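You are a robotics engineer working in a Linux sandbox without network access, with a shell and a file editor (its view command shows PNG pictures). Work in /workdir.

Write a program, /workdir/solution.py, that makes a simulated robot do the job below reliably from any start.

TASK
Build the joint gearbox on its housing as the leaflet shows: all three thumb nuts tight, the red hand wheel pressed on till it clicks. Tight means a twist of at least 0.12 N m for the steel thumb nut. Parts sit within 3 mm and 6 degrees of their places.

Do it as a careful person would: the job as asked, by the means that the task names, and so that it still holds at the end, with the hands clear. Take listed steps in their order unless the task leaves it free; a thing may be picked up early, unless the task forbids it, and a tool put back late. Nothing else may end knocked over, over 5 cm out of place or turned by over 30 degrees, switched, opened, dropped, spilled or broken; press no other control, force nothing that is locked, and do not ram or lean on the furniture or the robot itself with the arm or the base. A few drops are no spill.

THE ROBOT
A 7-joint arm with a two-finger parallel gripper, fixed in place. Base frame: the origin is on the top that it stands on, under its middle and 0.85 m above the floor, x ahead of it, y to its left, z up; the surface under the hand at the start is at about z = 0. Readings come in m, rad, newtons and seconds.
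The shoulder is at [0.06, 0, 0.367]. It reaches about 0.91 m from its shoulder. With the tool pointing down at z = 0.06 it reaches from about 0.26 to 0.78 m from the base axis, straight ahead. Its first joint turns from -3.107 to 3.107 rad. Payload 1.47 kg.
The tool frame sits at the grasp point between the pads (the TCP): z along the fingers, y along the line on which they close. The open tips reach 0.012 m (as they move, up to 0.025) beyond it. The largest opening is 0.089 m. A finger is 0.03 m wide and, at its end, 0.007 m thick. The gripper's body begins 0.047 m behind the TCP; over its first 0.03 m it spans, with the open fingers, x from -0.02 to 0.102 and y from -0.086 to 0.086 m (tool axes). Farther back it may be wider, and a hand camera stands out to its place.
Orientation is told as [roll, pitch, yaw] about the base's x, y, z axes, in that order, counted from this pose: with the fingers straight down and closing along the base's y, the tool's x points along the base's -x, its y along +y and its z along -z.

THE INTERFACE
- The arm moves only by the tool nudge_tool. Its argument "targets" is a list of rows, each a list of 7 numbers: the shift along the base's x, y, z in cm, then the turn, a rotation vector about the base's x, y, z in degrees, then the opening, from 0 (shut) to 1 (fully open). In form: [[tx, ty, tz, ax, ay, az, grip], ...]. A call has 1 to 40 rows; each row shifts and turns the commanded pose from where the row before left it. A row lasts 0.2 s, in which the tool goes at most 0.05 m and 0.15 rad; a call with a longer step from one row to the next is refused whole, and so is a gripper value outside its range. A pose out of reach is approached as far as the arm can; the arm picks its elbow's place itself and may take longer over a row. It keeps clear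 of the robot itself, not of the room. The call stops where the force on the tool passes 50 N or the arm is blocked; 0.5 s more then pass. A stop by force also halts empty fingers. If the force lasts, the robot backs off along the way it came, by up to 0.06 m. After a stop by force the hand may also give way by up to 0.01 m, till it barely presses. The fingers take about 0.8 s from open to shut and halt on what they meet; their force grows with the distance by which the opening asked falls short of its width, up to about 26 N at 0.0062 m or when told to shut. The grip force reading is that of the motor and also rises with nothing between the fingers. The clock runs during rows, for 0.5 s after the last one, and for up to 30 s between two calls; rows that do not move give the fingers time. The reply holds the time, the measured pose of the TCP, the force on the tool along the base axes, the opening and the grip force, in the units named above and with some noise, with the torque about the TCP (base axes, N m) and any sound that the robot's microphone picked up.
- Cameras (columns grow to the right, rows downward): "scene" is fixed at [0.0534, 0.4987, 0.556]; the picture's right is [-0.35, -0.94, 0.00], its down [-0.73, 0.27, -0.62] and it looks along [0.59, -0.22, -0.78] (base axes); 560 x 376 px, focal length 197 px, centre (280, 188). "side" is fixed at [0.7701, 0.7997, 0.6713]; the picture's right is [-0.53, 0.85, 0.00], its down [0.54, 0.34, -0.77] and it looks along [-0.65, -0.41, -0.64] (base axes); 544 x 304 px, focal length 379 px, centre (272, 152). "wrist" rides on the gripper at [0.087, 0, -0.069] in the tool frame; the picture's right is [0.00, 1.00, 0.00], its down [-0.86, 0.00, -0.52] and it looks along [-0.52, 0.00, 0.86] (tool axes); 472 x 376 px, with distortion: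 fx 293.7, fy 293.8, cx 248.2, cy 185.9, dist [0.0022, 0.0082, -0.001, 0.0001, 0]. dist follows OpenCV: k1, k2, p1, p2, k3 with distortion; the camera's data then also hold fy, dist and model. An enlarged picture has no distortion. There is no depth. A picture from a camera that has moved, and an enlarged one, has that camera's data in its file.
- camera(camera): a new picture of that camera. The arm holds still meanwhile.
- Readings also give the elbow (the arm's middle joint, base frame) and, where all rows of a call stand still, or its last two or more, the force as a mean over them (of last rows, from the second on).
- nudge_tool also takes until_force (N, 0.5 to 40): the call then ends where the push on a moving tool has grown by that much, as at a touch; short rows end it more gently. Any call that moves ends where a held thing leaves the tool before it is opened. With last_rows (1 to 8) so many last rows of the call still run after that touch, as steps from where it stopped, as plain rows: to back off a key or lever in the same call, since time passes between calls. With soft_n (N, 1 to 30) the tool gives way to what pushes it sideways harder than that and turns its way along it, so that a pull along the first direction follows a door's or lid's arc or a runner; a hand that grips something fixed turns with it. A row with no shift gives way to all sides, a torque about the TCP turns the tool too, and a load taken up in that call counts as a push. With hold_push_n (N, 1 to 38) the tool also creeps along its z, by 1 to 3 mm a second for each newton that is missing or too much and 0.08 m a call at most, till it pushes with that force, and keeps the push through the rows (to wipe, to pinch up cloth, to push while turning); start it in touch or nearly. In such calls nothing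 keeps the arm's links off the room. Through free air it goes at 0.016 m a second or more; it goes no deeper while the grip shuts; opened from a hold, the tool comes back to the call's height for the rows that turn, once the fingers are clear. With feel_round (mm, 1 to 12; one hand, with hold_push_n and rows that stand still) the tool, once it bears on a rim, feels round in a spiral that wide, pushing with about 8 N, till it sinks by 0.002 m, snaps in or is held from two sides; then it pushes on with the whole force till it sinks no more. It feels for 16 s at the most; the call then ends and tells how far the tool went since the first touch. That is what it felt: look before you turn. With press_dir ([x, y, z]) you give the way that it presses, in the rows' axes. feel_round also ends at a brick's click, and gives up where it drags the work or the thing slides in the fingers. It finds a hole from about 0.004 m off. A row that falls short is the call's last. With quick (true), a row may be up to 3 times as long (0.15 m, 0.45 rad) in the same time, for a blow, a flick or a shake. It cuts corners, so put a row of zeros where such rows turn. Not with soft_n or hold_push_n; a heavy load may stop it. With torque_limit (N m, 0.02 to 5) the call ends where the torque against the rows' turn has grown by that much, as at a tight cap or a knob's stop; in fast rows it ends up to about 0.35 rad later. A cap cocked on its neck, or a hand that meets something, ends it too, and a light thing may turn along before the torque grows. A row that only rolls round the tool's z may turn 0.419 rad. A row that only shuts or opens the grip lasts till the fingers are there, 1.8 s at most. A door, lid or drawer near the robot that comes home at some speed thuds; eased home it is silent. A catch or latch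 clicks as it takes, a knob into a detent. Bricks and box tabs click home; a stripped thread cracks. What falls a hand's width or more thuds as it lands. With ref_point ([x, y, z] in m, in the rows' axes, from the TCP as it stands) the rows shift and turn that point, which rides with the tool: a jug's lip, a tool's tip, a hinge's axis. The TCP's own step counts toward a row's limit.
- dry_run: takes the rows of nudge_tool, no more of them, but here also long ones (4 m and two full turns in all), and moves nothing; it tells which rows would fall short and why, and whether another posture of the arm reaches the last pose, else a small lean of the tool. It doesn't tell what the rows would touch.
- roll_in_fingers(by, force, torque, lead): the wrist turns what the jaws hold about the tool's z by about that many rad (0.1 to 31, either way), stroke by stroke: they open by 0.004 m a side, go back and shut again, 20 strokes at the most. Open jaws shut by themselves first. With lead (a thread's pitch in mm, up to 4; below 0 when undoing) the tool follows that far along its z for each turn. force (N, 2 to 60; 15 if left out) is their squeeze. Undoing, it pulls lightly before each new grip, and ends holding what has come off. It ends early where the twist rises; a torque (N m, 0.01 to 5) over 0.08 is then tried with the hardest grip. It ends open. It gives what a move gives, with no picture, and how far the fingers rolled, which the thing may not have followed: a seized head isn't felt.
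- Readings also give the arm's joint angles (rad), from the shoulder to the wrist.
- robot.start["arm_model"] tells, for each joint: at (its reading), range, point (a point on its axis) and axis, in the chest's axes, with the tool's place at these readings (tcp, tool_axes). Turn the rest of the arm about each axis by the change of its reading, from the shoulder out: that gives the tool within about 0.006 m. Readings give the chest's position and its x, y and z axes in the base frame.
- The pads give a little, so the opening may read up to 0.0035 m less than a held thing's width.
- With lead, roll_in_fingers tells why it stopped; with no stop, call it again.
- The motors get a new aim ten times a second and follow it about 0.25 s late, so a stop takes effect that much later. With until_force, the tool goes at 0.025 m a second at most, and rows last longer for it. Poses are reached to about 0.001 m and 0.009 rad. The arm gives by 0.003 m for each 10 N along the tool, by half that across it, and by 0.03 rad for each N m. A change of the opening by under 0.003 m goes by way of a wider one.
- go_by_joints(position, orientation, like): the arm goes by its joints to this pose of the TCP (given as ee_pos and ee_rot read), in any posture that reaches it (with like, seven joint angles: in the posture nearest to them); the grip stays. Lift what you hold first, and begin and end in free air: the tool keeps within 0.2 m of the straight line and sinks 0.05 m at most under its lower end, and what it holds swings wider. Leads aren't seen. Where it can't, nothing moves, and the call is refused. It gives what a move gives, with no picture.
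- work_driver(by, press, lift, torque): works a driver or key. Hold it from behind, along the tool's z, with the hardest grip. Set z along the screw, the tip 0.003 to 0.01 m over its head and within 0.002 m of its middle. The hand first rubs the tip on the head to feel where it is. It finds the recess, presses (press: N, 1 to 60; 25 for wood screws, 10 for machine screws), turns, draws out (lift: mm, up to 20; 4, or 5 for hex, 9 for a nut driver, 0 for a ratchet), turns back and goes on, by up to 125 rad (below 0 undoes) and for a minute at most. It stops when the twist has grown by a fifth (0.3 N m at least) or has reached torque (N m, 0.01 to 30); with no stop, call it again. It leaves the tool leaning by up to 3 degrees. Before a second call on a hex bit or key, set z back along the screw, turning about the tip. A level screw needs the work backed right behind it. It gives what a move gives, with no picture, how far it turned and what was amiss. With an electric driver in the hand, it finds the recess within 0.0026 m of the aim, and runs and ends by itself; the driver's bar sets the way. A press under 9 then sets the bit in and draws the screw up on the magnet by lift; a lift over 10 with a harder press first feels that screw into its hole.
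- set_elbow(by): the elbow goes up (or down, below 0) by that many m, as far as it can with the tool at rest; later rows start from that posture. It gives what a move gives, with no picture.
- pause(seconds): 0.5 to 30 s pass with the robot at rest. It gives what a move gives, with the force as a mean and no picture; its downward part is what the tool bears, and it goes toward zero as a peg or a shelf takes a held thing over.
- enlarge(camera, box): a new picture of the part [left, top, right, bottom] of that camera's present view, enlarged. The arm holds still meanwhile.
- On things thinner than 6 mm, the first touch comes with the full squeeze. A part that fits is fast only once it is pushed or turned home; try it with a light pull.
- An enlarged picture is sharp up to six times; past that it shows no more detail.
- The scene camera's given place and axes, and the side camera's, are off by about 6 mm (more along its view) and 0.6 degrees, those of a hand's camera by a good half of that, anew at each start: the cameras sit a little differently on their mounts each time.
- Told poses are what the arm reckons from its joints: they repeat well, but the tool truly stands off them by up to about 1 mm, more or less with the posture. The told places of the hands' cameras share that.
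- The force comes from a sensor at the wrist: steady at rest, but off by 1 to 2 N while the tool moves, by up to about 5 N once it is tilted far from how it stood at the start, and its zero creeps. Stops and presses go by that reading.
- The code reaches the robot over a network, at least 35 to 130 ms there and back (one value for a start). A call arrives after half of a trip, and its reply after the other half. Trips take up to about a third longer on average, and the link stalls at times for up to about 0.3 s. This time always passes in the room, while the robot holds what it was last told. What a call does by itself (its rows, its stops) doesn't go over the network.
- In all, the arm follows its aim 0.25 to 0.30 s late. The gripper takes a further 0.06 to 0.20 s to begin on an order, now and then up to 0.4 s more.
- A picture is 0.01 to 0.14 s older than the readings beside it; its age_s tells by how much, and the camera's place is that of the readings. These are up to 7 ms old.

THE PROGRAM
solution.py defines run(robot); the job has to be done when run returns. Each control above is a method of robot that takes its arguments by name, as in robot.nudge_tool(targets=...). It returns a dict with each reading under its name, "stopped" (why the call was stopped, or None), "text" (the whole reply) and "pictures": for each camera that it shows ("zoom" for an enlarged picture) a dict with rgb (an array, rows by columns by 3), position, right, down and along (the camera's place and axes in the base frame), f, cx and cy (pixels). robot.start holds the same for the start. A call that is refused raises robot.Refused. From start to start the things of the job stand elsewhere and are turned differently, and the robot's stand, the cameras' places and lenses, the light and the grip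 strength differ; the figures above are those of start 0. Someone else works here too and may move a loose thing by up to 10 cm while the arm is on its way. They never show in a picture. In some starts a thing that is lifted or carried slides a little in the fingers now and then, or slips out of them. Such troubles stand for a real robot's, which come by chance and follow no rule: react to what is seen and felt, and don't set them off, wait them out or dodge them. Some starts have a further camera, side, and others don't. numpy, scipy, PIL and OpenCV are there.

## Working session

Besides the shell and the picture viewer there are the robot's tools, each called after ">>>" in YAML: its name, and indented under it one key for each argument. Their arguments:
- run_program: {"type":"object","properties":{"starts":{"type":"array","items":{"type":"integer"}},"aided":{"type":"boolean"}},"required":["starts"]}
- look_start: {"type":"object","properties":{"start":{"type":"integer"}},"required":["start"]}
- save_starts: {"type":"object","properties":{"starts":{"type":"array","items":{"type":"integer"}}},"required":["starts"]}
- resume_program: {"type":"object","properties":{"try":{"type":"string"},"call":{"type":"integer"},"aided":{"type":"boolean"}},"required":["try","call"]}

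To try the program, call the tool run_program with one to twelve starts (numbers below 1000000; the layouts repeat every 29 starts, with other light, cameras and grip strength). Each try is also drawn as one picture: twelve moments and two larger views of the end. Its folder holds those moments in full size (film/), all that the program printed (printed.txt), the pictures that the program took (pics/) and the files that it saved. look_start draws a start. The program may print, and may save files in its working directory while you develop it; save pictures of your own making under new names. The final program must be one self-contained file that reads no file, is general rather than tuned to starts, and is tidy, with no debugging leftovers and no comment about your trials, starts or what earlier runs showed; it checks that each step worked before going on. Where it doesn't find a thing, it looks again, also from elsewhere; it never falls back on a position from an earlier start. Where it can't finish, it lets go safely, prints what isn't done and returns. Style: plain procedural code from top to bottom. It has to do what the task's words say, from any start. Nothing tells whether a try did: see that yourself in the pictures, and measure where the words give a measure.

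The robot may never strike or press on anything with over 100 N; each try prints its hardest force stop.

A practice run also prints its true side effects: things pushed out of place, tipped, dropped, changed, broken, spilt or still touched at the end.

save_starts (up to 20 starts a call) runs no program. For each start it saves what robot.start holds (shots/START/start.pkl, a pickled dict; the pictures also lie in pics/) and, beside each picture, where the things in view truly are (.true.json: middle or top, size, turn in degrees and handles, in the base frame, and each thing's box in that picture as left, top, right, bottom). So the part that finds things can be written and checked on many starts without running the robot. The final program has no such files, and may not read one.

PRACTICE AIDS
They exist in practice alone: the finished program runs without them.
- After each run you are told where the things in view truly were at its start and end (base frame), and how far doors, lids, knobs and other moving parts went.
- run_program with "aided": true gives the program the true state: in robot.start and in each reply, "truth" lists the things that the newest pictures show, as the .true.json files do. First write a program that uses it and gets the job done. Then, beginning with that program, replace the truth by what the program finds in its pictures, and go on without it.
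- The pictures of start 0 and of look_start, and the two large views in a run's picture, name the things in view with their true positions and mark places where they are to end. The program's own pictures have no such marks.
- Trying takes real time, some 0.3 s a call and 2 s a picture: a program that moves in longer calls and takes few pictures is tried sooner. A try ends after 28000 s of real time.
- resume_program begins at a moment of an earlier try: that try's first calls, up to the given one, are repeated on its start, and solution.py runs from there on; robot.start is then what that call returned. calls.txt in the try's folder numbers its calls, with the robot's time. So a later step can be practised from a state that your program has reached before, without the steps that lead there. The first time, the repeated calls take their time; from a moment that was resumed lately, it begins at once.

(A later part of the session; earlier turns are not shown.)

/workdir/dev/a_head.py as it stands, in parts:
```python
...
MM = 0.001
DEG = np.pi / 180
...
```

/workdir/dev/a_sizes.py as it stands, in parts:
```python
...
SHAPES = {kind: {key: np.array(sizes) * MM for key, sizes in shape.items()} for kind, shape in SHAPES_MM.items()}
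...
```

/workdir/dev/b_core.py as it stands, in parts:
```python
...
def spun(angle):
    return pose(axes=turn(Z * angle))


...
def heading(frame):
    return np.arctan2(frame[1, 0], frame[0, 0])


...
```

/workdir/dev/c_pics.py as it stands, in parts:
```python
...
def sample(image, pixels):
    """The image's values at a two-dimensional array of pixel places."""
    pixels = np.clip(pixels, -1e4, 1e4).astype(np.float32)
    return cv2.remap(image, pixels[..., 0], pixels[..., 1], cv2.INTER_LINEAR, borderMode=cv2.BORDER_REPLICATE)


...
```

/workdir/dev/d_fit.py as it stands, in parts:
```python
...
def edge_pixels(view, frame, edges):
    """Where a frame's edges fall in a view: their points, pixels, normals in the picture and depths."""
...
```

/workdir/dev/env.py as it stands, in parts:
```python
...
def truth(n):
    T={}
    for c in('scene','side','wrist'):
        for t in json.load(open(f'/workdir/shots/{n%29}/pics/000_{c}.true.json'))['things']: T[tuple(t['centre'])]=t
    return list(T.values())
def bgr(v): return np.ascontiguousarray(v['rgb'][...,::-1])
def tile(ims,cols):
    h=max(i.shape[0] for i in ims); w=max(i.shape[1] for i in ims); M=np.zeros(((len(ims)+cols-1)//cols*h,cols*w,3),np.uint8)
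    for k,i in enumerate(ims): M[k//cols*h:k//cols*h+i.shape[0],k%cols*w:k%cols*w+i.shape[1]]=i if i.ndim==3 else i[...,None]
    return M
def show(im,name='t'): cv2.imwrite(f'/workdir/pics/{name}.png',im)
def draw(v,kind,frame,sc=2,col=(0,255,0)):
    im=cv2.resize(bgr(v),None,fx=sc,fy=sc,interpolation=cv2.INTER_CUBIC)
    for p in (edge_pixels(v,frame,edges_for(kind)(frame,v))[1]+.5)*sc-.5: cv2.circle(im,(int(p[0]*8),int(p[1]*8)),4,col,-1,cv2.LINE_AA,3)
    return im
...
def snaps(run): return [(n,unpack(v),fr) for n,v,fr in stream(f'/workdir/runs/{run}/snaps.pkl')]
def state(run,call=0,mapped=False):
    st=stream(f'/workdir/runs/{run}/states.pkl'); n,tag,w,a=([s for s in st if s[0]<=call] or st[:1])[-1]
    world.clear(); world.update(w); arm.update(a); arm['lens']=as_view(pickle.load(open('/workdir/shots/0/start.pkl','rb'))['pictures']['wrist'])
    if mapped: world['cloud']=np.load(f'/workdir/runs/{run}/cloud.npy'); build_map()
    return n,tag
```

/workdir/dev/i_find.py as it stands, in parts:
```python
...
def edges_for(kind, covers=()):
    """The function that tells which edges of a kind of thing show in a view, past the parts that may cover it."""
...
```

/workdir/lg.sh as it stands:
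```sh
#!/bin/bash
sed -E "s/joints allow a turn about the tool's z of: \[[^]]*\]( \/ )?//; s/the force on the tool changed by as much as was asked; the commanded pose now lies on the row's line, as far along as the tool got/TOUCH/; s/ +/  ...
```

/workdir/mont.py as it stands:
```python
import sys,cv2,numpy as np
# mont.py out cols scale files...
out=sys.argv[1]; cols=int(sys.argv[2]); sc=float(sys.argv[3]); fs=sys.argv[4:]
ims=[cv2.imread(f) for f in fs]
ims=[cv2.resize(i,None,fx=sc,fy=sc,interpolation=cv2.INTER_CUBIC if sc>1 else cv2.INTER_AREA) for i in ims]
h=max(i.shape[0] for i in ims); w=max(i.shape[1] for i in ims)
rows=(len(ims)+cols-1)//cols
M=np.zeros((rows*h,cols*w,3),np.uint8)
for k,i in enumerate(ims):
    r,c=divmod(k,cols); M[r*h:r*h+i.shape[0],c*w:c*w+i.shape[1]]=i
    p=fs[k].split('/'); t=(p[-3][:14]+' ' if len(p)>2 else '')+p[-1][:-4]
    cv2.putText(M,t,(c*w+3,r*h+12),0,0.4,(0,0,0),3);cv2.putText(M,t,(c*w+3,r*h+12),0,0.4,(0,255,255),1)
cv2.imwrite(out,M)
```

```bash
cd /workdir && ls runs/011_start29 | grep -E "s0(69|70|71|73|74)" ; python3 mont.py pics/t.png 3 0.8 runs/011_start29/s0694_close_flange.jpg runs/011_start29/s0702_hold_flange.jpg runs/011_start29/s0703_sight.jpg runs/011_start29/s0707_hold_flange.jpg runs/011_start29/s0708_sight.jpg runs/011_start29/s0714_hold_flange.jpg; for n in 43 54 37 48 33 46 51; do echo == $n; ./lg.sh runs/011_start$n/log.txt | sed -n '/FLANGE/,$p' | cut -c1-170 | head -14; done
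```

```text
s0694_close_flange.jpg
s0702_hold_flange.jpg
s0703_sight.jpg
s0707_hold_flange.jpg
s0708_sight.jpg
s0714_hold_flange.jpg
s0715_sight.jpg
s0732_close_flange.jpg
s0741_hold_flange.jpg
s0742_sight.jpg
s0746_hold_flange.jpg
s0747_sight.jpg
== 43
582|2162 FLANGE [ -70.05 -254.41 37. ] tilt 0 lean 22 slant 23 cost 1.3
587|2170 close flange 0.88 0.97 [-0.42 -0.34 -0. ] [0. 0. 1.95]
590|2178 grip 27.5 of 28.0 [-0.14 0.66 1.32] [-0.24 0.64 0.28]
595|2188 hold flange 0.88 [-0.24 0.64 -0.37] [ 0.28 0.39 -0.67] w 27.5
596|2190 sight 0.91 [-0.41 0.09 -0.04] z 37.3 yaw -0.06 d [2.86 0.26] 0.4 b [2.76 0.17] 0.0 s [ 0.54 -0.37] 0.1
598|2208 send {until_force: 8} err [0.12 0.25 8.44] F [-0.7 0.8 1.8] w 27.3 stopped in row 20: TOUCH
598|2208 over 7.9 [0.12 0.25] [-0.7 0.8 1.8]
600|2213 hold flange 0.93 [-0.25 0.02 0.13] [ 0.29 0.06 -0. ] w 27.3
601|2215 sight 0.85 [ 0.06 0.03 -0.03] z 37.2 yaw -0.09 d [2.98 0.36] 0.5 b [2.76 0.17] 0.0 s [ 0.54 -0.37] 0.1
603|2222 send {until_force: 8} err [-0.35 0.16 8.9 ] F [-0.2 0.6 1.7] w 27.3 stopped in row 6: TOUCH
603|2222 over 8.4 [-0.35 0.16] [-0.2 0.6 1.7]
604|2346 send {hold_push_n: 8, feel_round: 2, press_dir: [0, 0, -1]} err [-0.05 1.26 -0.9 ] F [-1.09 0.79 8.55] w 26.8 the tool went since the first touch: [0.0001, 0.001
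605|2352 felt 7.5
606|2358 send {} err [ 0.5 -1.4 -3.5] F [-0.8 1. 0.5] w 26.8 
== 54
762|2694 FLANGE [ -70.22 -254.85 37. ] tilt 0 lean 38 slant 38 cost 1.8
767|2704 close flange 0.84 0.94 [-0.03 0.34 -0. ] [ 0. -0. -4.02]
770|2714 grip 28.0 of 28.0 [ 0.6 -0.88 -0.18] [ 0.15 0.04 -0.11]
775|2725 hold flange 0.83 [ 0.1 -0.34 -0.63] [ 0.12 -0.23 0.39] w 28.0
776|2727 sight 0.87 [-0.38 0.68 -0.86] z 37.3 yaw -0.08 d [ 3.38 -0.02] 0.6 s [0.19 0.45] 0.8 b [3.15 0.04] 0.0
778|2741 send {until_force: 8} err [0.05 0.28 8.54] F [ 0.7 -1.5 0.3] w 28.0 stopped in row 20: TOUCH
778|2741 over 8.0 [0.05 0.28] [ 0.7 -1.5 0.3]
780|2747 hold flange 0.87 [-0.03 -0.32 0.39] [-0.02 0.04 -0.7 ] w 28.0
781|2751 sight 0.87 [-0.14 -0.14 0.25] z 37.6 yaw 0.12 d [3.33 0.09] 0.6 s [0.19 0.45] 0.8 b [3.15 0.04] 0.0
783|2765 send {until_force: 8} err [ 0.45 -0.15 8.68] F [ 0.6 -1.5 0.3] w 28.0 stopped in row 6: TOUCH
783|2765 over 8.2 [ 0.45 -0.15] [ 0.6 -1.5 0.3]
784|2916 send {hold_push_n: 8, feel_round: 2, press_dir: [0, 0, -1]} err [ 0.95 0.65 -0.2 ] F [-0.36 -1.17 6.94] w 28.0 the tool went since the first touch: [0.0006, 0.00
785|2922 felt 8.0
786|2930 send {} err [ 0.4 -0.7 -3.1] F [-1.5 -0.2 -1.5] w 28.0 
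== 37
775|2571 FLANGE [ -70.16 -254.76 37. ] tilt 0 lean 22 slant 23 cost 1.3
780|2580 close flange 0.92 0.97 [ 0.12 -0.63 -0. ] [ 0. -0. 0.2]
783|2587 grip 27.7 of 28.0 [-0.41 -0.01 0.63] [-0.35 0.33 0.48]
788|2600 hold flange 0.91 [ 0.28 0.62 -0.19] [-0.01 0.07 -0.47] w 27.7
789|2602 sight 0.92 [ 0.09 -0.97 0.23] z 37.5 yaw -0.07 d [ 3.43 -0.15] 1.2 s [0.28 0.34] 0.7 b [ 3.07 -0.19] 0.0
791|2616 send {until_force: 8} err [-0.06 0.47 6.44] F [-0.6 -0.3 0.9] w 27.7 stopped in row 20: TOUCH
791|2616 over 5.9 [-0.06 0.47] [-0.6 -0.3 0.9]
793|2622 hold flange 0.91 [-0.11 -0.12 -0.03] [ 0.14 -0.22 0.63] w 27.7
794|2625 sight 0.91 [ 0.15 0.19 -0.11] z 37.4 yaw -0.11 d [4.47 0.21] 2.5 s [0.28 0.34] 0.7 b [ 3.07 -0.19] 0.0
796|2638 send {until_force: 8} err [-0.12 0.24 6.12] F [-0.8 -0.1 -0.4] w 27.7 stopped in row 6: TOUCH
796|2638 over 5.6 [-0.12 0.24] [-0.8 -0.1 -0.4]
797|2793 send {hold_push_n: 8, feel_round: 2, press_dir: [0, 0, -1]} err [ 0.38 0.04 -6.6 ] F [-2.15 -0.78 7.38] w 26.9 the tool went since the first touch: [0.0003, -0.0
798|2800 felt -1.0
800|2809 send {} err [ 1.68 -2.76 -3.2 ] F [-0.7 -0.3 0.3] w 33.9 
== 48
703|2228 FLANGE [ -70.22 -254.63 37. ] tilt 0 lean 30 slant 30 cost 1.6
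708|2235 close flange 0.86 0.95 [-0.23 -0.24 -0. ] [ 0. -0. -1.42]
711|2244 grip 27.2 of 28.0 [ 0.29 -0.39 0.77] [-0.14 -0.23 -0.34]
716|2258 hold flange 0.84 [-0.05 0.62 -0.71] [ 0.43 0.19 -0.56] w 26.9
717|2260 sight 0.87 [-0.36 -0.2 -0.05] z 37.4 yaw 0.74 d [ 3.29 -0.29] 1.0 s [-0.2 -0.12] 1.3 b [ 2.4 -0.34] 0.0
719|2272 send {until_force: 8} err [ 0.26 -0.03 8.38] F [ 0. -0.2 0.8] w 26.9 stopped in row 19: TOUCH
719|2272 over 7.9 [ 0.26 -0.03] [ 0. -0.2 0.8]
721|2278 hold flange 0.85 [-0.05 -0.1 0.19] [-0.13 -0.02 1.21] w 26.9
722|2280 sight 0.82 [-0.11 0.06 -0.05] z 37.4 yaw 0.72 d [ 3.45 -0.38] 1.5 s [-0.2 -0.12] 1.3 b [ 2.4 -0.34] 0.0
724|2288 send {until_force: 8} err [0.89 0.27 8.92] F [0.1 0. 0.5] w 26.9 stopped in row 6: TOUCH
724|2288 over 8.4 [0.89 0.27] [0.1 0. 0.5]
725|2417 send {hold_push_n: 8, feel_round: 2, press_dir: [0, 0, -1]} err [ 0.79 1.47 -0.5 ] F [-0.85 -0.86 7.56] w 26.9 the tool went since the first touch: [-0.0001, 0.0
726|2423 felt 7.8
727|2429 send {} err [ 0.6 -0.4 -3.1] F [-0.8 -0.7 -1. ] w 26.9 
== 33
854|2708 FLANGE [ -70.07 -254.94 37. ] tilt 0 lean 38 slant 38 cost 1.8
857|2715 swing [ 0.58 0.03 -0.36 2.82 0.17 0.94 0.07] [0.21 0.03 0. 2.82 0.16 0.94 0.07] 
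859|2717 close flange 0.92 0.94 [-0.2 -0.29 0. ] [-0. 0. -0.22]
862|2726 grip 28.1 of 28.0 [1.24 1.44 1.07] [ 0.07 -0.15 0.39]
867|2739 hold flange 0.86 [-0.38 0.46 -0.12] [ 0.04 -0.27 0.13] w 28.1
868|2741 sight 0.90 [-0.17 -0.18 0.03] z 37.9 yaw 0.01 b [ 2.82 -0.28] 0.0 s [-0.09 -0.06] 0.1 d [ 2.75 -0.56] 0.8
870|2752 over 0.1 [0.01 0.04] [1.7 1.2 0.2]
873|2757 sight 0.90 [-0.02 0.04 0.18] z 38.1 yaw -0.12 b [ 2.82 -0.28] 0.0 s [ 0.22 -0.03] 0.1 d [ 2.75 -0.56] 0.8
874|2758 seat flange 0.95 [-0.11 0.08 0.15] [-0.12 0.11 0. ] misfit 0.0
874|2758 WHEEL [121.1 47.6 27. ] tilt 0 lean 0 slant 0 cost 0.3
879|2764 close wheel 0.87 0.98 [ 1.06 -0.42 -0. ] [-0. -0. -0.]
879|2764 bore 7.8
882|2772 grip 33.3 of 33.0 [0.22 1.05 0.49] [ 0.06 -0.16 -0.05]
887|2783 hold wheel 0.90 [ 0.02 0.29 -0.24] [-0.17 -0.42 -0.01] w 33.3
== 46
725|2284 FLANGE [ -70.49 -255.19 37. ] tilt 0 lean 30 slant 30 cost 1.7
728|2291 swing [ 0.78 -0.03 -0.26 2.85 0.17 0.84 0.12] [ 0.52 -0.03 0. 2.85 0.18 0.84 0.11] 
730|2293 close flange 0.86 0.95 [-0.25 0.14 0. ] [ 0. 0. -2.9]
733|2301 grip 27.1 of 28.0 [-0.61 -0.16 0.92] [ 0.27 -0.25 -0.04]
738|2314 hold flange 0.87 [ 0.1 -0.36 -0.07] [0.19 0.08 0.64] w 27.1
739|2315 sight 0.89 [-0.33 -0.48 -0.22] z 38.1 yaw -0.10 d [ 2.33 -0.35] 1.0 s [-0.08 -0.53] 0.2 b [2.61 0.05] 0.0
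741|2337 send {until_force: 8} err [0.17 0.6 8.3 ] F [-0.8 -0.1 1.1] w 27.1 stopped in row 21: TOUCH
741|2337 over 7.8 [0.17 0.6 ] [-0.8 -0.1 1.1]
743|2344 hold flange 0.90 [-0.08 -0.17 0.15] [-0.14 0.28 -0.56] w 27.1
744|2349 sight 0.87 [-0.15 -0.06 0.15] z 38.3 yaw -0.08 d [ 0.38 -0.62] 4.7 s [-0.08 -0.53] 0.2 b [2.61 0.05] 0.0
746|2361 send {until_force: 8} err [0.36 0.14 8.11] F [-0.7 -0.3 1.1] w 27.1 stopped in row 6: TOUCH
746|2361 over 7.6 [0.36 0.14] [-0.7 -0.3 1.1]
747|2432 send {hold_push_n: 8, feel_round: 2, press_dir: [0, 0, -1]} err [ 1.46 0.04 -8.3 ] F [-3.18 -0.1 7.34] w 26.8 the tool went since the first touch: [0.0008, -0.00
748|2437 felt 0.9
== 51
796|2505 FLANGE [ -69.91 -254.24 37. ] tilt 0 lean 30 slant 30 cost 1.6
801|2513 close flange 0.87 0.95 [-0.65 0.08 -0. ] [-0. 0. -0.76]
804|2521 grip 27.7 of 28.0 [ 0.2 -0.34 0.63] [-0.01 -0.07 -0.34]
809|2533 hold flange 0.90 [ 0.23 0.02 -0.64] [ 0.35 -0.16 0.05] w 27.7
810|2535 sight 0.91 [-0.16 0.02 0.18] z 37.5 yaw -0.36 d [ 2.51 -0.05] 0.7 s [ 0.13 -0.34] 0.8 b [2.64 0.21] 0.0
812|2556 over -0.0 [ 0.21 -0.41] [-0.3 0.1 1.3]
815|2563 sight 0.89 [-0.2 0.18 -0.04] z 37.5 yaw -0.37 d [ 2.51 -0.05] 0.7 s [ 0.4 -0.14] 0.8 b [2.64 0.21] 0.0
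816|2565 seat flange 0.93 [ 0.02 -0.57 0.15] [-0.35 0.13 0. ] misfit 0.0
816|2565 WHEEL [-168.95 207.98 9. ] tilt 0 lean 0 slant 0 cost 0.3
821|2571 close wheel 0.87 0.96 [-0.62 1.26 0. ] [-0. -0. 0.]
821|2571 bore 9.2
824|2579 grip 34.0 of 33.0 [ 0.18 -0.44 0.54] [ 0.33 0.11 -0.25]
829|2592 hold wheel 0.85 [-0. 0.12 -0.46] [-0.03 -0.63 -0. ] w 34.0
830|2594 sight 0.86 [ 0.49 -0. -0.1 ] z 37.4 yaw -0.34 d [ 2.51 -0.05] 0.7 s [ 0.4 -0.14] 0.8 b [2.64 0.21] 0.0
```

View /workdir/pics/t.png

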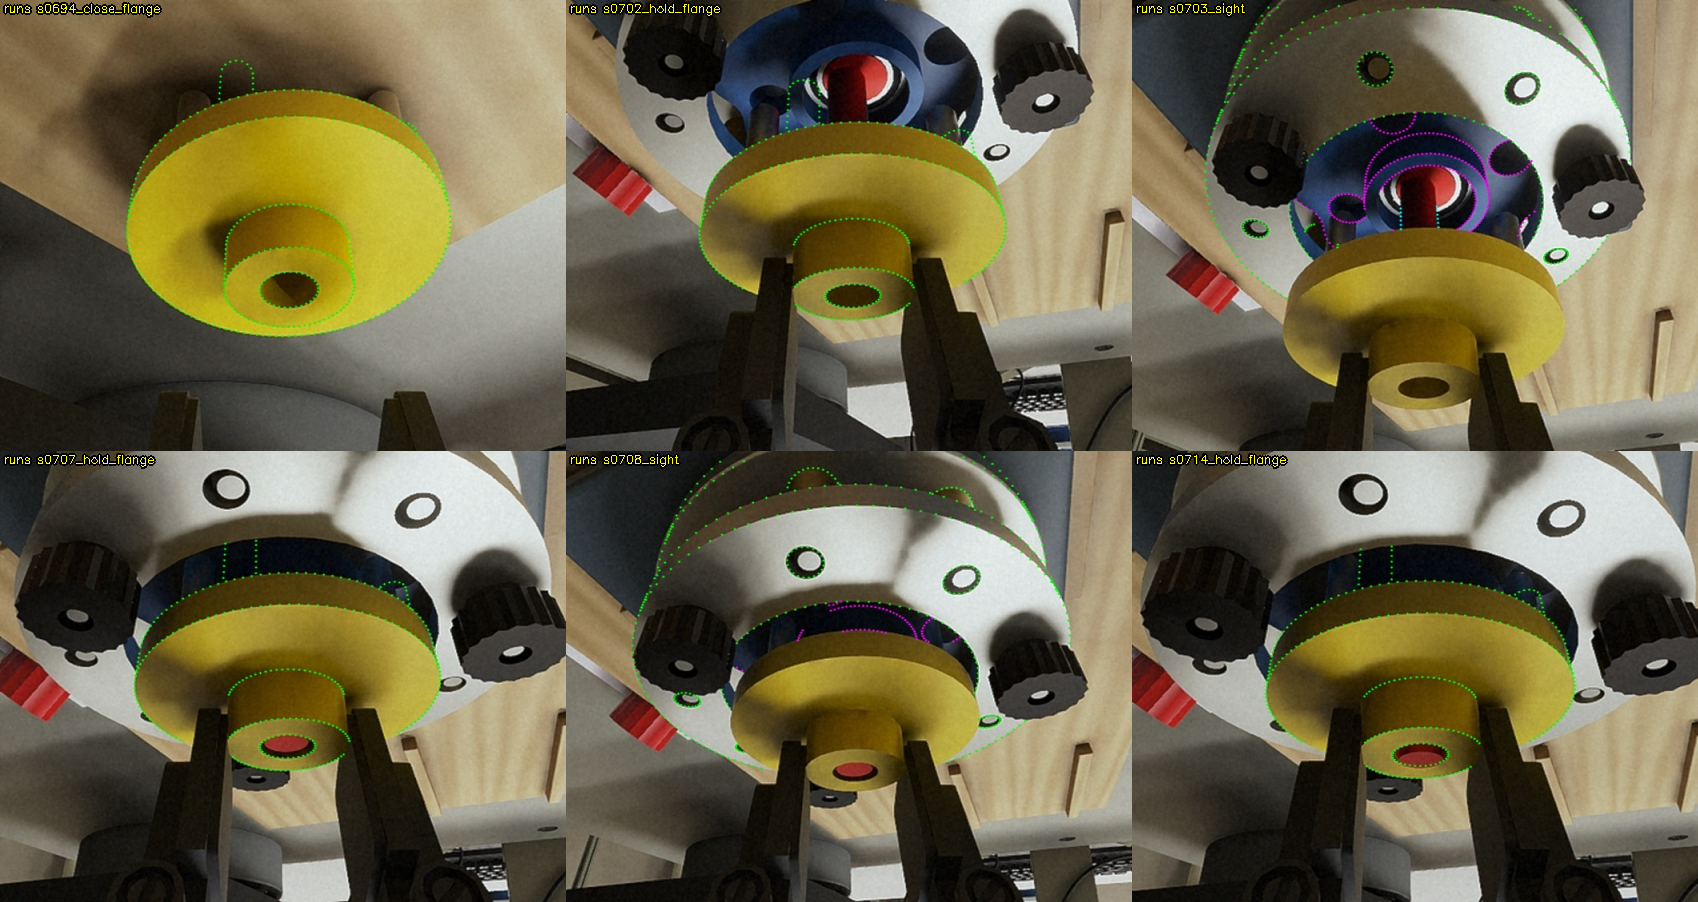

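```bash
cd /workdir && cat dev/i_find.py
```

```text
# ---------------------------------------------------------------- finding the parts

def height_of(kind):
    return SHAPES[kind]["rounds"][:, 4].max()


def radius_of(kind):
    return SHAPES[kind]["rounds"][:, 2].max()


def middle_of(part):
    return apply(part["pose"], Z * height_of(part["kind"]) / 2)


def edges_for(kind, covers=()):
    """The function that tells which edges of a kind of thing show in a view, past the parts that may cover it."""
    def edges_of(frame, view):
        eye = view["camera"][:3, 3]
        edges = outline(SHAPES[kind], apply(inverse(frame), eye))
        for part in covers:
            local = inverse(part["pose"])
            edges = edges[~behind_rounds(solid_of(part["kind"]), apply(local @ frame, edges[:, :3]), apply(local, eye))]
        return edges[shows(view, apply(frame, edges[:, :3]))]
    return edges_of


def cut_out(view, kind, place):
    """The piece of a view round a part, at half a millimetre a pixel, with the pixels that have the part's colour."""
    pixel, depth = project(view, place)
    scale = depth / (0.5 * MM * view["f"])
    half = int((2.4 * radius_of(kind) + height_of(kind) + 0.02) / MM)
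    rgb = cv2.GaussianBlur(view["rgb"], (0, 0), 0.4 / scale) if scale < 0.7 else view["rgb"]
    rgb = cv2.warpAffine(rgb, np.column_stack([np.eye(2) * scale, half - pixel * scale]), (2 * half, 2 * half), None,
                         cv2.INTER_CUBIC, cv2.BORDER_REPLICATE)
    piece = {"rgb": rgb, "centre": (view["centre"] - pixel) * scale + half, "f": view["f"] * scale,
             "camera": view["camera"], "tool": view["tool"], "width": view["width"]}
    piece["match"] = cv2.morphologyEx(colour_match(piece, kind, 0.5 * MM), cv2.MORPH_CLOSE, np.ones((5, 5)))
    pixels = grid(np.arange(2 * half), np.arange(2 * half))[..., ::-1]
    piece["hidden"] = (level_under(on_level(piece, pixels, BOARD_TOP)) > place[2]) * (1 - piece["match"])
    return piece


def colour_match(view, kind, pixel):
    """For each pixel, of so many metres, how much it looks like a kind of part (0 to 1)."""
    colours = cv2.GaussianBlur(log_colours(view["rgb"]), (0, 0), 0.6)
    red, yellow = np.moveaxis(-np.diff(colours - world["wood"]) + WOOD_TINT, 2, 0).astype(np.float32)
    light = colours.mean(2)
    if kind in ("shaft", "wheel"):
        terms = [(red - yellow - 0.25) / 0.2, (red - 0.3) / 0.15]
    elif kind == "disc":
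        terms = [(-0.2 - red - yellow) / 0.3]
    elif kind == "flange":
        terms = [(yellow - 2 * np.abs(red) - 0.2) / 0.3]
    elif kind == "roller":
        terms = [(yellow - 0.4) / 0.2, (0.7 - red) / 0.2]
    elif kind == "ring":
        terms = [(0.35 - np.abs(red) - np.abs(yellow)) / 0.15, (light - 4.2) / 0.4]
    elif kind == "nut":
        size = int(0.03 / pixel) | 1
        lit = cv2.morphologyEx(light, cv2.MORPH_CLOSE, np.ones((size, size), np.uint8))
        dark = cv2.erode(cv2.blur(light, (size // 3, size // 3)), np.ones((size, size), np.uint8))
        terms = [(lit - light - 0.3) / 0.3, ((lit - light) / np.maximum(lit - dark, 0.1) - 0.5) / 0.15,
                 (0.75 - np.abs(red) - np.abs(yellow)) / 0.2]
    else:
        terms = [np.sqrt(np.abs(cv2.cornerMinEigenVal(light, 11))) / 0.1,
                 (0.65 - cv2.dilate(np.abs(red) + np.abs(yellow), np.ones((3, 3)))) / 0.2]
    return np.clip(np.min(terms, 0), 0, 1).astype(np.float32)


def likely_places(kind, views, places, seen):
    """The places of a grid where all views show a blob of a part's colour and size, the likeliest first."""
    votes = np.zeros(seen.shape[1:])
    for view, visible in zip(views, seen):
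        pixel = view["camera"][2, 3] / view["f"]
        match, spread = colour_match(view, kind, pixel), 0.6 * radius_of(kind) / pixel
        away = np.linalg.norm(grid(*[np.arange(-int(3 * spread), int(3 * spread) + 1)] * 2), axis=-1) / spread
        blob = np.abs(away - 1.35) < 0.3 if kind == "ring" else np.exp(-away ** 2 / 2)
        blobs = cv2.filter2D(match, -1, blob / blob.sum() - (away < 3) / (away < 3).sum())
        votes += visible * sample(blobs, project(view, places.reshape(len(places), -1, 3))[0]).reshape(votes.shape)
    votes *= (seen.sum(0) >= 2) / (seen.sum(0) + 0.5)
    peaks = (votes == ndimage.maximum_filter(votes, (5, 5, 9))) & (votes > 0.04)
    return places[peaks][np.argsort(-votes[peaks])]


def edge_field(view):
    """The directions of a view's edges, as vectors of twice their angle, smeared over a few pixels."""
    down, right = np.gradient(np.sqrt(cv2.GaussianBlur(view["rgb"].astype(np.float32), (0, 0), 0.8) + 4), axis=(0, 1))
    field = np.stack([(right ** 2 - down ** 2).sum(2), (2 * right * down).sum(2)], -1)
    return cv2.GaussianBlur(field / ((right ** 2 + down ** 2).sum(2, keepdims=True) + 0.15), (0, 0), 1.8)


def silhouette(view, kind, frame):
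    mask = np.zeros(view["rgb"].shape[:2], np.float32)
    for x, y, radius, *ends in SHAPES[kind]["rounds"]:
        rims = np.vstack([radius * radial(around(20)) + [x, y, z] for z in ends])
        cv2.fillConvexPoly(mask, cv2.convexHull((16 * project(view, apply(frame, rims))[0]).astype(np.int32)), 1, shift=4)
    return mask


def colour_overlap(kind, frame, views):
    """How well a part's silhouettes and the patches of its colour cover each other (0 to 1)."""
    shares = []
    for view in views:
        mask = silhouette(view, kind, frame) * (1 - view["hidden"])
        near = view["match"] * cv2.dilate(mask, np.ones((15, 15)))
        shares.append((near * mask).sum() / (np.maximum(near, mask).sum() + 1))
    return float(np.mean(shares))


def seal_shows(frame, views):
    """How much of a bearing's seal shows darker than the races on both sides of it (0 to 1)."""
    shares, weights = [], []
    for view in views:
        eye = apply(inverse(frame), view["camera"][:3, 3])
        rings = np.array([radius * radial(around(24)) + Z * 12 * (eye[2] > 0) for radius in (11.1, 13.2, 15.2)]) * MM
        inner, seal, outer = sample(log_colours(view["rgb"]).mean(2), project(view, apply(frame, rings))[0])
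        shares.append(np.clip((np.minimum(inner, outer) - seal) / 0.15, 0, 1).mean())
        weights.append(unit(eye)[2] ** 2)
    return np.dot(shares, weights) / (np.sum(weights) + 0.03)


def rough_poses(kind, place, views, turns):
    """For each turn of a part, the pose near a place that suits the views best; the best of them first."""
    steps = np.arange(-6.5, 6.6, 1.3) * MM if kind in ("roller", "nut") else np.arange(-12, 12.1, 1.5) * MM
    sight = np.mean([unit(view["camera"][:3, 3] - place) for view in views], 0)
    fields, edges_of, rims, ranked = [edge_field(view) for view in views], edges_for(kind), rim_points(kind), []
    for axes in turns:
        frame = pose(place, axes) @ pose(-Z * height_of(kind) / 2)
        lowest = apply(frame, rims)[:, 2].min()
        shifts = grid(steps, steps, np.array([0, BOARD_TOP, max(lowest, 0)]) - lowest).reshape(-1, 3)
        shifts = shifts @ [X, Y, sight / sight[2]]
        edges, colour, count = np.zeros(len(shifts)), np.zeros(len(shifts)), 1
        for view, field in zip(views, fields):
            _, pixels, normals, _ = edge_pixels(view, frame, edges_of(frame, view))
            moved = project(view, place + shifts)[0] - project(view, place)[0]
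            if len(pixels):
                doubled = np.column_stack([normals[:, 0] ** 2 - normals[:, 1] ** 2, 2 * normals.prod(1)])
                edges += (sample(field, pixels + moved[:, None]) * doubled).sum(2).clip(0).sum(1)
                count += len(pixels)
            if kind not in GREY:
                mask = silhouette(view, kind, frame)
                shared = cv2.matchTemplate(np.pad(view["match"] + 0.4 * view["hidden"], 40), mask, cv2.TM_CCORR)
                colour += 2 * sample(shared, moved[None] + 40)[0] / (mask.sum() + view["match"].sum() + 1)
        scores = edges / count + colour / len(views)
        ranked.append((scores.max(), shifted(frame, shifts[scores.argmax()])))
    return [frame for _, frame in sorted(ranked, key=lambda entry: -entry[0])]


def best_spin(kind, frame, views, slack):
    """Fits a part at several turns about its axis and keeps the best."""
    spins = np.arange(8) * REPEATS[kind] / 8 if kind in REPEATS else [0]
    return max((fit(edges_for(kind), frame @ spun(spin), views, np.array([2.5, 1.5, 1, 0.7]) * MM, slack,
                    frame[:3, :3], Z * height_of(kind) / 2) for spin in spins), key=lambda entry: entry[1])


def level_under(point):
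    return BOARD_TOP * (np.abs(apply(inverse(world["board"]), point)[..., :2]) < BOARD_HALF).all(-1)


def flipped(kind, frame):
    """A part's pose with the faces of its widest round swapped."""
    return frame @ pose(Z * SHAPES[kind]["rounds"][-1, 3:].sum(), turn(X * np.pi))


def right_way_round(frame, views):
    """The wheel's pose or the flipped one, by the face on which its bore shows."""
    def evidence(frame):
        count = sum(len(edges_for("wheel")(frame, view)) for view in views)
        return (fit(edges_for("wheel"), frame, views, [0.7 * MM], [1e-6] * 6)[1] - 0.3) * count

    other = flipped("wheel", frame)
    if "robot" in arm: log("  bore %.1f" % (evidence(frame) - evidence(other)))  # DEV
    return other if evidence(other) > evidence(frame) + 3 else frame


def identify(kind, place, views):
    """The pose of a part near a place and how well it fits; a part that all but stands level is taken to do so."""
    views = [cut_out(view, kind, place) for view in views if shows(view, place[None], 20)[0]][:6]
    if len(views) < 2:
        return np.eye(4), 0.0

    def afloat(frame):
        rims = apply(frame, rim_points(kind))
        return abs(min(gap_to_ground(rims).min(),
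                       *(gap_to_part(other, rims).min() for other in world["fixed"] + world["parts"])))

    def rated(frame, score):
        if kind != "ring":
            score += seal_shows(frame, views) if kind == "bearing" else colour_overlap(kind, frame, views)
            score /= 2
        return frame, score - 25 * max(0, afloat(frame) - 2.5 * MM)

    half, loose = Z * height_of(kind) / 2, [0.01] * 3 + [0.5] * 3
    spins = turn(np.outer(around(4 if kind == "shaft" else 1), Z))
    frame, score = rated(*best_spin(kind, rough_poses(kind, place, views, spins)[0], views, LEVEL))
    if 0.15 < score < 0.78 or kind in FLAT:
        most = 30 if kind in FLAT else 90 if kind in TWO_FACED else 180
        roughs = []
        for tilt in np.arange(15, most + 1, 15) * DEG:
            turns = [turn(side * tilt) @ spin for side in radial(around(1 + int(22 * np.sin(tilt)))) for spin in spins]
            roughs += rough_poses(kind, place, views, turns)[:2]
        fits = [rated(*fit(edges_for(kind), rough, views, np.array([2.5, 2, 1.5, 1]) * MM, loose, pivot=half))
                for rough in roughs]
        leaning, rival = rated(*best_spin(kind, max(fits, key=lambda entry: entry[1])[0], views, loose))
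        if rival > score + 0.02 and angle_between(leaning[:3, 2], Z) > (3 if kind in FLAT else 8) * DEG:
            frame, score = leaning, rival
    if kind == "nut" and score > 0.5: world.setdefault("afloat", []).append((round(frame[2, 2], 2), round(afloat(frame) * 1e3, 1), round(afloat(flipped(kind, frame)) * 1e3, 1)))  # DEV
    if kind in TWO_FACED and frame[2, 2] < 0:
        frame = flipped(kind, frame)
    if kind == "nut" and abs(frame[2, 2]) > 0.98 and afloat(flipped(kind, frame)) < afloat(frame) - 2.4 * MM * frame[2, 2]:
        frame = flipped(kind, frame)
    return right_way_round(frame, views) if kind == "wheel" else frame, score


def spot_parts(views, places, wanted):
    """Adds to the known parts those that the views show among a grid of places, up to the wanted counts."""
    plain = [view["plain"] for view in views]
    seen = np.array([shows(view, places[:, :, 3].reshape(-1, 3)).reshape(*places.shape[:2], 1) for view in plain])
    beside = np.abs(apply(inverse(world["board"]), places)[..., :2]).max(-1) > FLOOR_RADIUS
    seen = seen & (beside | bool(world["parts"]) & (places[..., 2] > FLOOR_TOP - 5 * MM))
    for kind, count in wanted.items():
        found = []
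        spots = likely_places(kind, plain, places, seen) if count else np.zeros((0, 3))
        tall = other_things(max(2 * radius_of(kind), height_of(kind)) + 12 * MM)
        spots = spots[cKDTree(tall[:, :2]).query(spots[:, :2])[0] > 6 * MM]
        for part in world["parts"]:
            spots = spots[gap_to_part(part, spots) > 3 * MM]
        for place in spots[:count + (14 if kind == "bearing" else 1 if kind in FLAT else 4)]:
            frame, score = identify(kind, place, views)
            score -= 0.12 * sum(distance(frame, doubt) < 0.01 for doubt in world["doubts"])
            found.append({"kind": kind, "pose": frame, "score": score, "built": False})
            found[-1].update(place=place, rank=len(found))  # DEV
            if sum(part["score"] > 0.72 for part in found) >= count:
                break
        world.setdefault("tried", []).extend(found)  # DEV
        for part in sorted(found, key=lambda entry: -entry["score"]):
            apart = all(gap_to_part(other, middle_of(part)[None])[0] > 3 * MM for other in world["parts"])
            if count and apart and part["score"] > 0.4:
                world["parts"].append(part)
                count -= 1


def fit_board(views):
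    """Sets the exact poses of the board and of the housing, whose x points to the stud on the plate's axis."""
    corners = np.column_stack([np.array([(1, 1), (-1, 1), (-1, -1), (1, -1)]) * BOARD_HALF, [BOARD_TOP] * 4])
    sides = np.vstack([line(a, b, 60) for a, b in zip(corners, np.roll(corners, 1, 0))])
    board = fit(lambda frame, view: sides[shows(view, apply(frame, sides[:, :3]))], world["board"],
                [view["plain"] for view in views], np.array([25, 18, 12, 8, 5, 3, 2]) * MM,
                [0.03, 0.03, 1e-6, 1e-6, 1e-6, 0.1])[0]
    wood = apply(board, grid(np.linspace(-0.11, 0.11, 20), np.linspace(-0.3, 0.3, 50), [BOARD_TOP]).reshape(-1, 3))
    wood = np.vstack([log_colours(sample(view["rgb"], project(view, wood[None])[0]))[0, shows(view, wood)]
                      for view in views])
    world["wood"] = np.median(wood - wood.mean(1, keepdims=True), 0)
    middle = apply(board, Z * FLOOR_TOP)
    views = [cut_out(view, "housing", middle) for view in views if shows(view, middle[None], 40)[0]]
    fits = [fit(edges_for("housing"), board @ pose(Z * FLOOR_TOP) @ spun(quarter), views,
                np.array([4, 2, 1, 1]) * MM, [5 * MM, 5 * MM, 1e-6, 1e-6, 1e-6, 1e-3]) for quarter in around(4)]
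    best = int(np.argmax([score for _, score in fits]))
    world["board"], world["housing"] = board @ spun(around(4)[best]), fits[best][0]
    world["fixed"] = [{"kind": "housing", "pose": world["housing"]}, {"kind": "pegs", "pose": world["board"]}]
    return fits[best][1]
```

```bash
cd /workdir && cat dev/h_map.py; cat > /tmp/a.py <<'E'
exec(open('/workdir/dev/env.py').read())
for n in (29,33,37,43,46,48,51,54):
    t=[t for t in truth(n) if 'flange' in t['name']][0]
    s=[x for x in snaps(f'011_start{n}') if 'close_flange' in x[0]][0]
    print(n,t['yaw'],t['yaw']%90, 'fit',round(heading(s[2][0])/DEG%90,1), s[2][0][:3,3], t['centre'])
E
OMP_NUM_THREADS=1 python3 /tmp/a.py
```

```text
# ---------------------------------------------------------------- mapping the other things

def shows(view, points, border=3):
    """Which points lie in a hand camera's view, and are not behind the fingers, the board or the robot's stand."""
    eye = view["camera"][:3, 3]
    return (in_picture(view, project(view, points)[0], border) & ~behind_boxes(STAND_BOXES, np.eye(4), points, eye)
            & ~behind_boxes(BOARD_BOXES[:1] - 3 * MM * Z, world["board"], points, eye)
            & ~behind_boxes(hand_boxes(view["width"]), view["tool"], points, eye))


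def solid_points(view, others):
    """Where the edges in a view lie in space, by finding the patch round each of them again in the other views."""
    def tones(of):
        return cv2.GaussianBlur(np.sqrt(of["rgb"].astype(np.float32).mean(2)), (0, 0), 0.6)

    def patches(image, pixels):
        values = sample(image, pixels.reshape(len(pixels), -1, 2)).reshape(pixels.shape[:-1])
        return unit(values - values.mean(-1, keepdims=True))

    pixels = np.argwhere(cv2.Canny((16 * tones(view)).astype(np.uint8), 25, 50, L2gradient=True))[::2, ::-1]
    pixels = pixels[shows(view, view["camera"][:3, 3] + 0.25 * rays(view, pixels), 5)]
    pixels = pixels[level_under(on_level(view, pixels, 0.03)) == 0]
    if not len(pixels):
        return np.zeros((0, 3))
    offsets = grid(np.arange(-2, 3), np.arange(-2, 3)).reshape(-1, 2) * 1.7
    wanted = patches(tones(view), pixels[:, None] + offsets)
    depths = 1 / np.arange(1.4, 6, 0.024)
    points = view["camera"][:3, 3] + rays(view, pixels)[:, None] * depths[:, None]
    likeness = np.ones(points.shape[:2])
    for other in others:
        image, places = tones(other), project(other, points)[0].astype(np.float32)
        turned = (offsets @ (view["camera"][:3, :2].T @ other["camera"][:3, :2])).astype(np.float32)
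        for rows in np.array_split(np.arange(len(pixels)), 1 + len(pixels) // 200):
            found = np.einsum("pdk,pk->pd", patches(image, places[rows, :, None] + turned), wanted[rows])
            likeness[rows] = np.minimum(likeness[rows], found * in_picture(other, places[rows], 4))
    best = likeness.argmax(1)
    rival = np.where(np.abs(np.arange(len(depths)) - best[:, None]) > 3, likeness, 0).max(1)
    sure = (likeness.max(1) > 0.85) & (1 - likeness.max(1) < 0.5 * (1 - rival))
    return points[sure, best[sure]]


def solid_cloud(triples):
    """The points on which different views agree."""
    clouds = [solid_points(view, [other for other in views if other is not view])
              for views in triples if len(views) == 3 for view in views]
    points = np.vstack(clouds)
    votes = sum(cKDTree(cloud).query(points, distance_upper_bound=4 * MM)[0] < 1 for cloud in clouds if len(cloud))
    points = points[votes >= 3]
    return points[cKDTree(points).query_ball_point(points, 15 * MM, return_length=True) >= 15]


def other_things(above):
    """The solid points over a height that belong neither to the board and the parts nor to the robot."""
    points = world["cloud"][world["cloud"][:, 2] > above]
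    points = points[gap_to_stand(points) > 0.02]
    points = points[gap_to_boxes(BOARD_BOXES[:1], apply(inverse(world["board"]), points) * [1, 1, 0]) > 12 * MM]
    for part in world["parts"]:
        points = points[gap_to_part(part, points) > np.where(points[:, 2] < 0.04, 8 * MM, 4 * MM)]
    return points


def build_map():
    """Works out how far each cell round the board is from the other things, which count as solid down to the table."""
    points = world["cloud"] = other_things(0.018)
    points = points[cKDTree(points).query_ball_point(points, 0.02, return_length=True) >= 20]
    for _ in range(2):
        points = np.array([points[group].mean(0) for group in cKDTree(points).query_ball_point(points, 8 * MM)])
        points = points.reshape(-1, 3)
    cells = (apply(inverse(world["board"]), points) - MAP_CORNER) / MAP_CELL
    cells = cells[np.unique(cells.round(), axis=0, return_index=True)[1]]
    ends = cells[cKDTree(cells).query_pairs(0.05 / MAP_CELL, output_type="ndarray")[::3]]
    halves = np.round(np.vstack([cells, *np.linspace(ends[:, 0], ends[:, 1], 6)[1:-1]]) * [2, 2, 1]).astype(int)
    tops = np.full(2 * np.array(MAP_CELLS[:2]), -1)
    halves = halves[((halves[:, :2] >= 0) & (halves[:, :2] < tops.shape)).all(1)]
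    np.maximum.at(tops, tuple(halves[:, :2].T), halves[:, 2])
    beside = np.stack([cv2.distanceTransform((tops < level).astype(np.uint8), cv2.DIST_L2, 5)[::2, ::2] / 2
                       for level in range(MAP_CELLS[2])]).clip(0, 99)
    free = beside.copy()
    for up in range(1, 28):
        free[up:] = np.minimum(free[up:], np.sqrt(beside[:-up] ** 2 + up ** 2))
    world["map"], world["free"] = world["board"], np.moveaxis(free, 0, 2) * MAP_CELL - MM
29 -90.0 0.0 fit 67.6 [0.195 0.155 0.018] [0.195, 0.155, 0.037]
33 -90.0 0.0 fit 89.8 [0.194 0.055 0.018] [0.195, 0.055, 0.037]
37 -90.0 0.0 fit 89.8 [0.195 0.154 0.018] [0.195, 0.155, 0.037]
43 -90.0 0.0 fit 48.5 [0.195 0.154 0.018] [0.195, 0.155, 0.037]
46 -90.0 0.0 fit 73.8 [0.195 0.106 0.018] [0.195, 0.105, 0.037]
48 -90.0 0.0 fit 18.8 [0.196 0.105 0.018] [0.195, 0.105, 0.037]
51 -90.0 0.0 fit 89.9 [0.195 0.105 0.018] [0.195, 0.105, 0.037]
54 -90.0 0.0 fit 76.0 [0.196 0.056 0.018] [0.195, 0.055, 0.037]
```

```bash
cd /workdir && cat > /tmp/a.py <<'E'
exec(open('/workdir/dev/env.py').read())
ims=[]
for n in (29,33,37,43,46,48,51,54):
    state(f'011_start{n}',9999)
    s=[x for x in snaps(f'011_start{n}') if 'close_flange' in x[0]][0]
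    v,f=s[1],s[2][0]
    f=f@spun(-heading(f))
    ims.append(draw(v,'flange',f,1) if 0 else cv2.resize((255*(bgr(v)/255.)**.6).astype(np.uint8)[:190],None,fx=1.8,fy=1.8,interpolation=cv2.INTER_CUBIC))
    ims.append(draw(v,'flange',f,1.8)[:342])
show(tile(ims[:12],2))
E
OMP_NUM_THREADS=1 python3 /tmp/a.py
```

```text
(no output)
```

View /workdir/pics/t.png

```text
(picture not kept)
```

```bash
cd /workdir; cat > /tmp/a.py <<'E'
exec(open('/workdir/dev/env.py').read())
def scan(v,f,step=0.5):
    tones=np.sqrt(cv2.GaussianBlur(v['rgb'].astype(np.float32).mean(2),(0,0),0.7)+4)
    out=[]
    for a in np.arange(0,90,step):
        g=f@spun(a*DEG)
        e=edges_for('flange')(g,v); e=e[e[:,2]<17.5*MM]
        _,px,nm,_=edge_pixels(v,g,e)
        if not len(px): out.append(0); continue
        side=nm[:,None,::-1]*[1,-1]
        pl=px[:,None]+np.array([-3.6,-1.2,1.2,3.6])[:,None]*nm[:,None]
        pr=sum(sample(tones,pl+k*side) for k in(-3,-1.5,0,1.5,3))/5
        st=np.abs(pr@[1/3,-1,1,-1/3])
        out.append((np.minimum(st/0.4,1)-0.2).sum()/np.sqrt(len(st)))
    return np.array(out)
SHAPES['flange']['rounds'][2:,3]=1*MM
for n in (29,33,37,43,46,48,51,54):
    state(f'011_start{n}',9999)
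    ss=[x for x in snaps(f'011_start{n}') if 'flange' in x[0]]
    off=-heading(ss[0][2][0])
    for s in ss[:3]:
        v,f=s[1],s[2][0]
        f=f@spun(off-45*DEG)
        o=scan(v,f); b=o.argmax(); far=np.abs((np.arange(180)-b+90)%180-90)>6
        print(n,s[0],'err',b*.5-45,'best %.2f second %.2f'%(o.max(),o[far].max()))
E
OMP_NUM_THREADS=1 python3 /tmp/a.py
```

```text
29 s0694_close_flange err 0.0 best 3.66 second 1.03
29 s0702_hold_flange err -0.5 best 4.36 second 3.22
29 s0707_hold_flange err 0.5 best 3.79 second 2.62
33 s0859_close_flange err 0.0 best 3.57 second 0.85
33 s0867_hold_flange err -0.5 best 5.04 second 3.10
33 s0874_seat_flange err -24.0 best 0.90 second 0.88
37 s0780_close_flange err -1.0 best 3.31 second 2.21
37 s0788_hold_flange err 0.5 best 3.86 second 2.76
37 s0793_hold_flange err 0.0 best 3.31 second 1.97
43 s0587_close_flange err 0.5 best 3.42 second 1.81
43 s0595_hold_flange err 0.0 best 4.04 second 3.25
43 s0600_hold_flange err 0.0 best 4.22 second 2.57
46 s0730_close_flange err 0.0 best 3.70 second 0.77
46 s0738_hold_flange err -0.5 best 4.08 second 2.37
46 s0743_hold_flange err -16.5 best 2.21 second 2.03
48 s0708_close_flange err 1.5 best 3.41 second 2.59
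48 s0716_hold_flange err -0.5 best 4.00 second 2.67
48 s0721_hold_flange err 0.0 best 3.06 second 2.37
51 s0801_close_flange err -1.5 best 3.92 second 2.58
51 s0809_hold_flange err -0.5 best 4.92 second 3.41
51 s0816_seat_flange err -2.0 best 0.86 second 0.53
54 s0767_close_flange err -1.5 best 3.30 second 1.68
54 s0775_hold_flange err 0.0 best 5.08 second 3.94
54 s0780_hold_flange err 5.0 best 2.31 second 1.82
```

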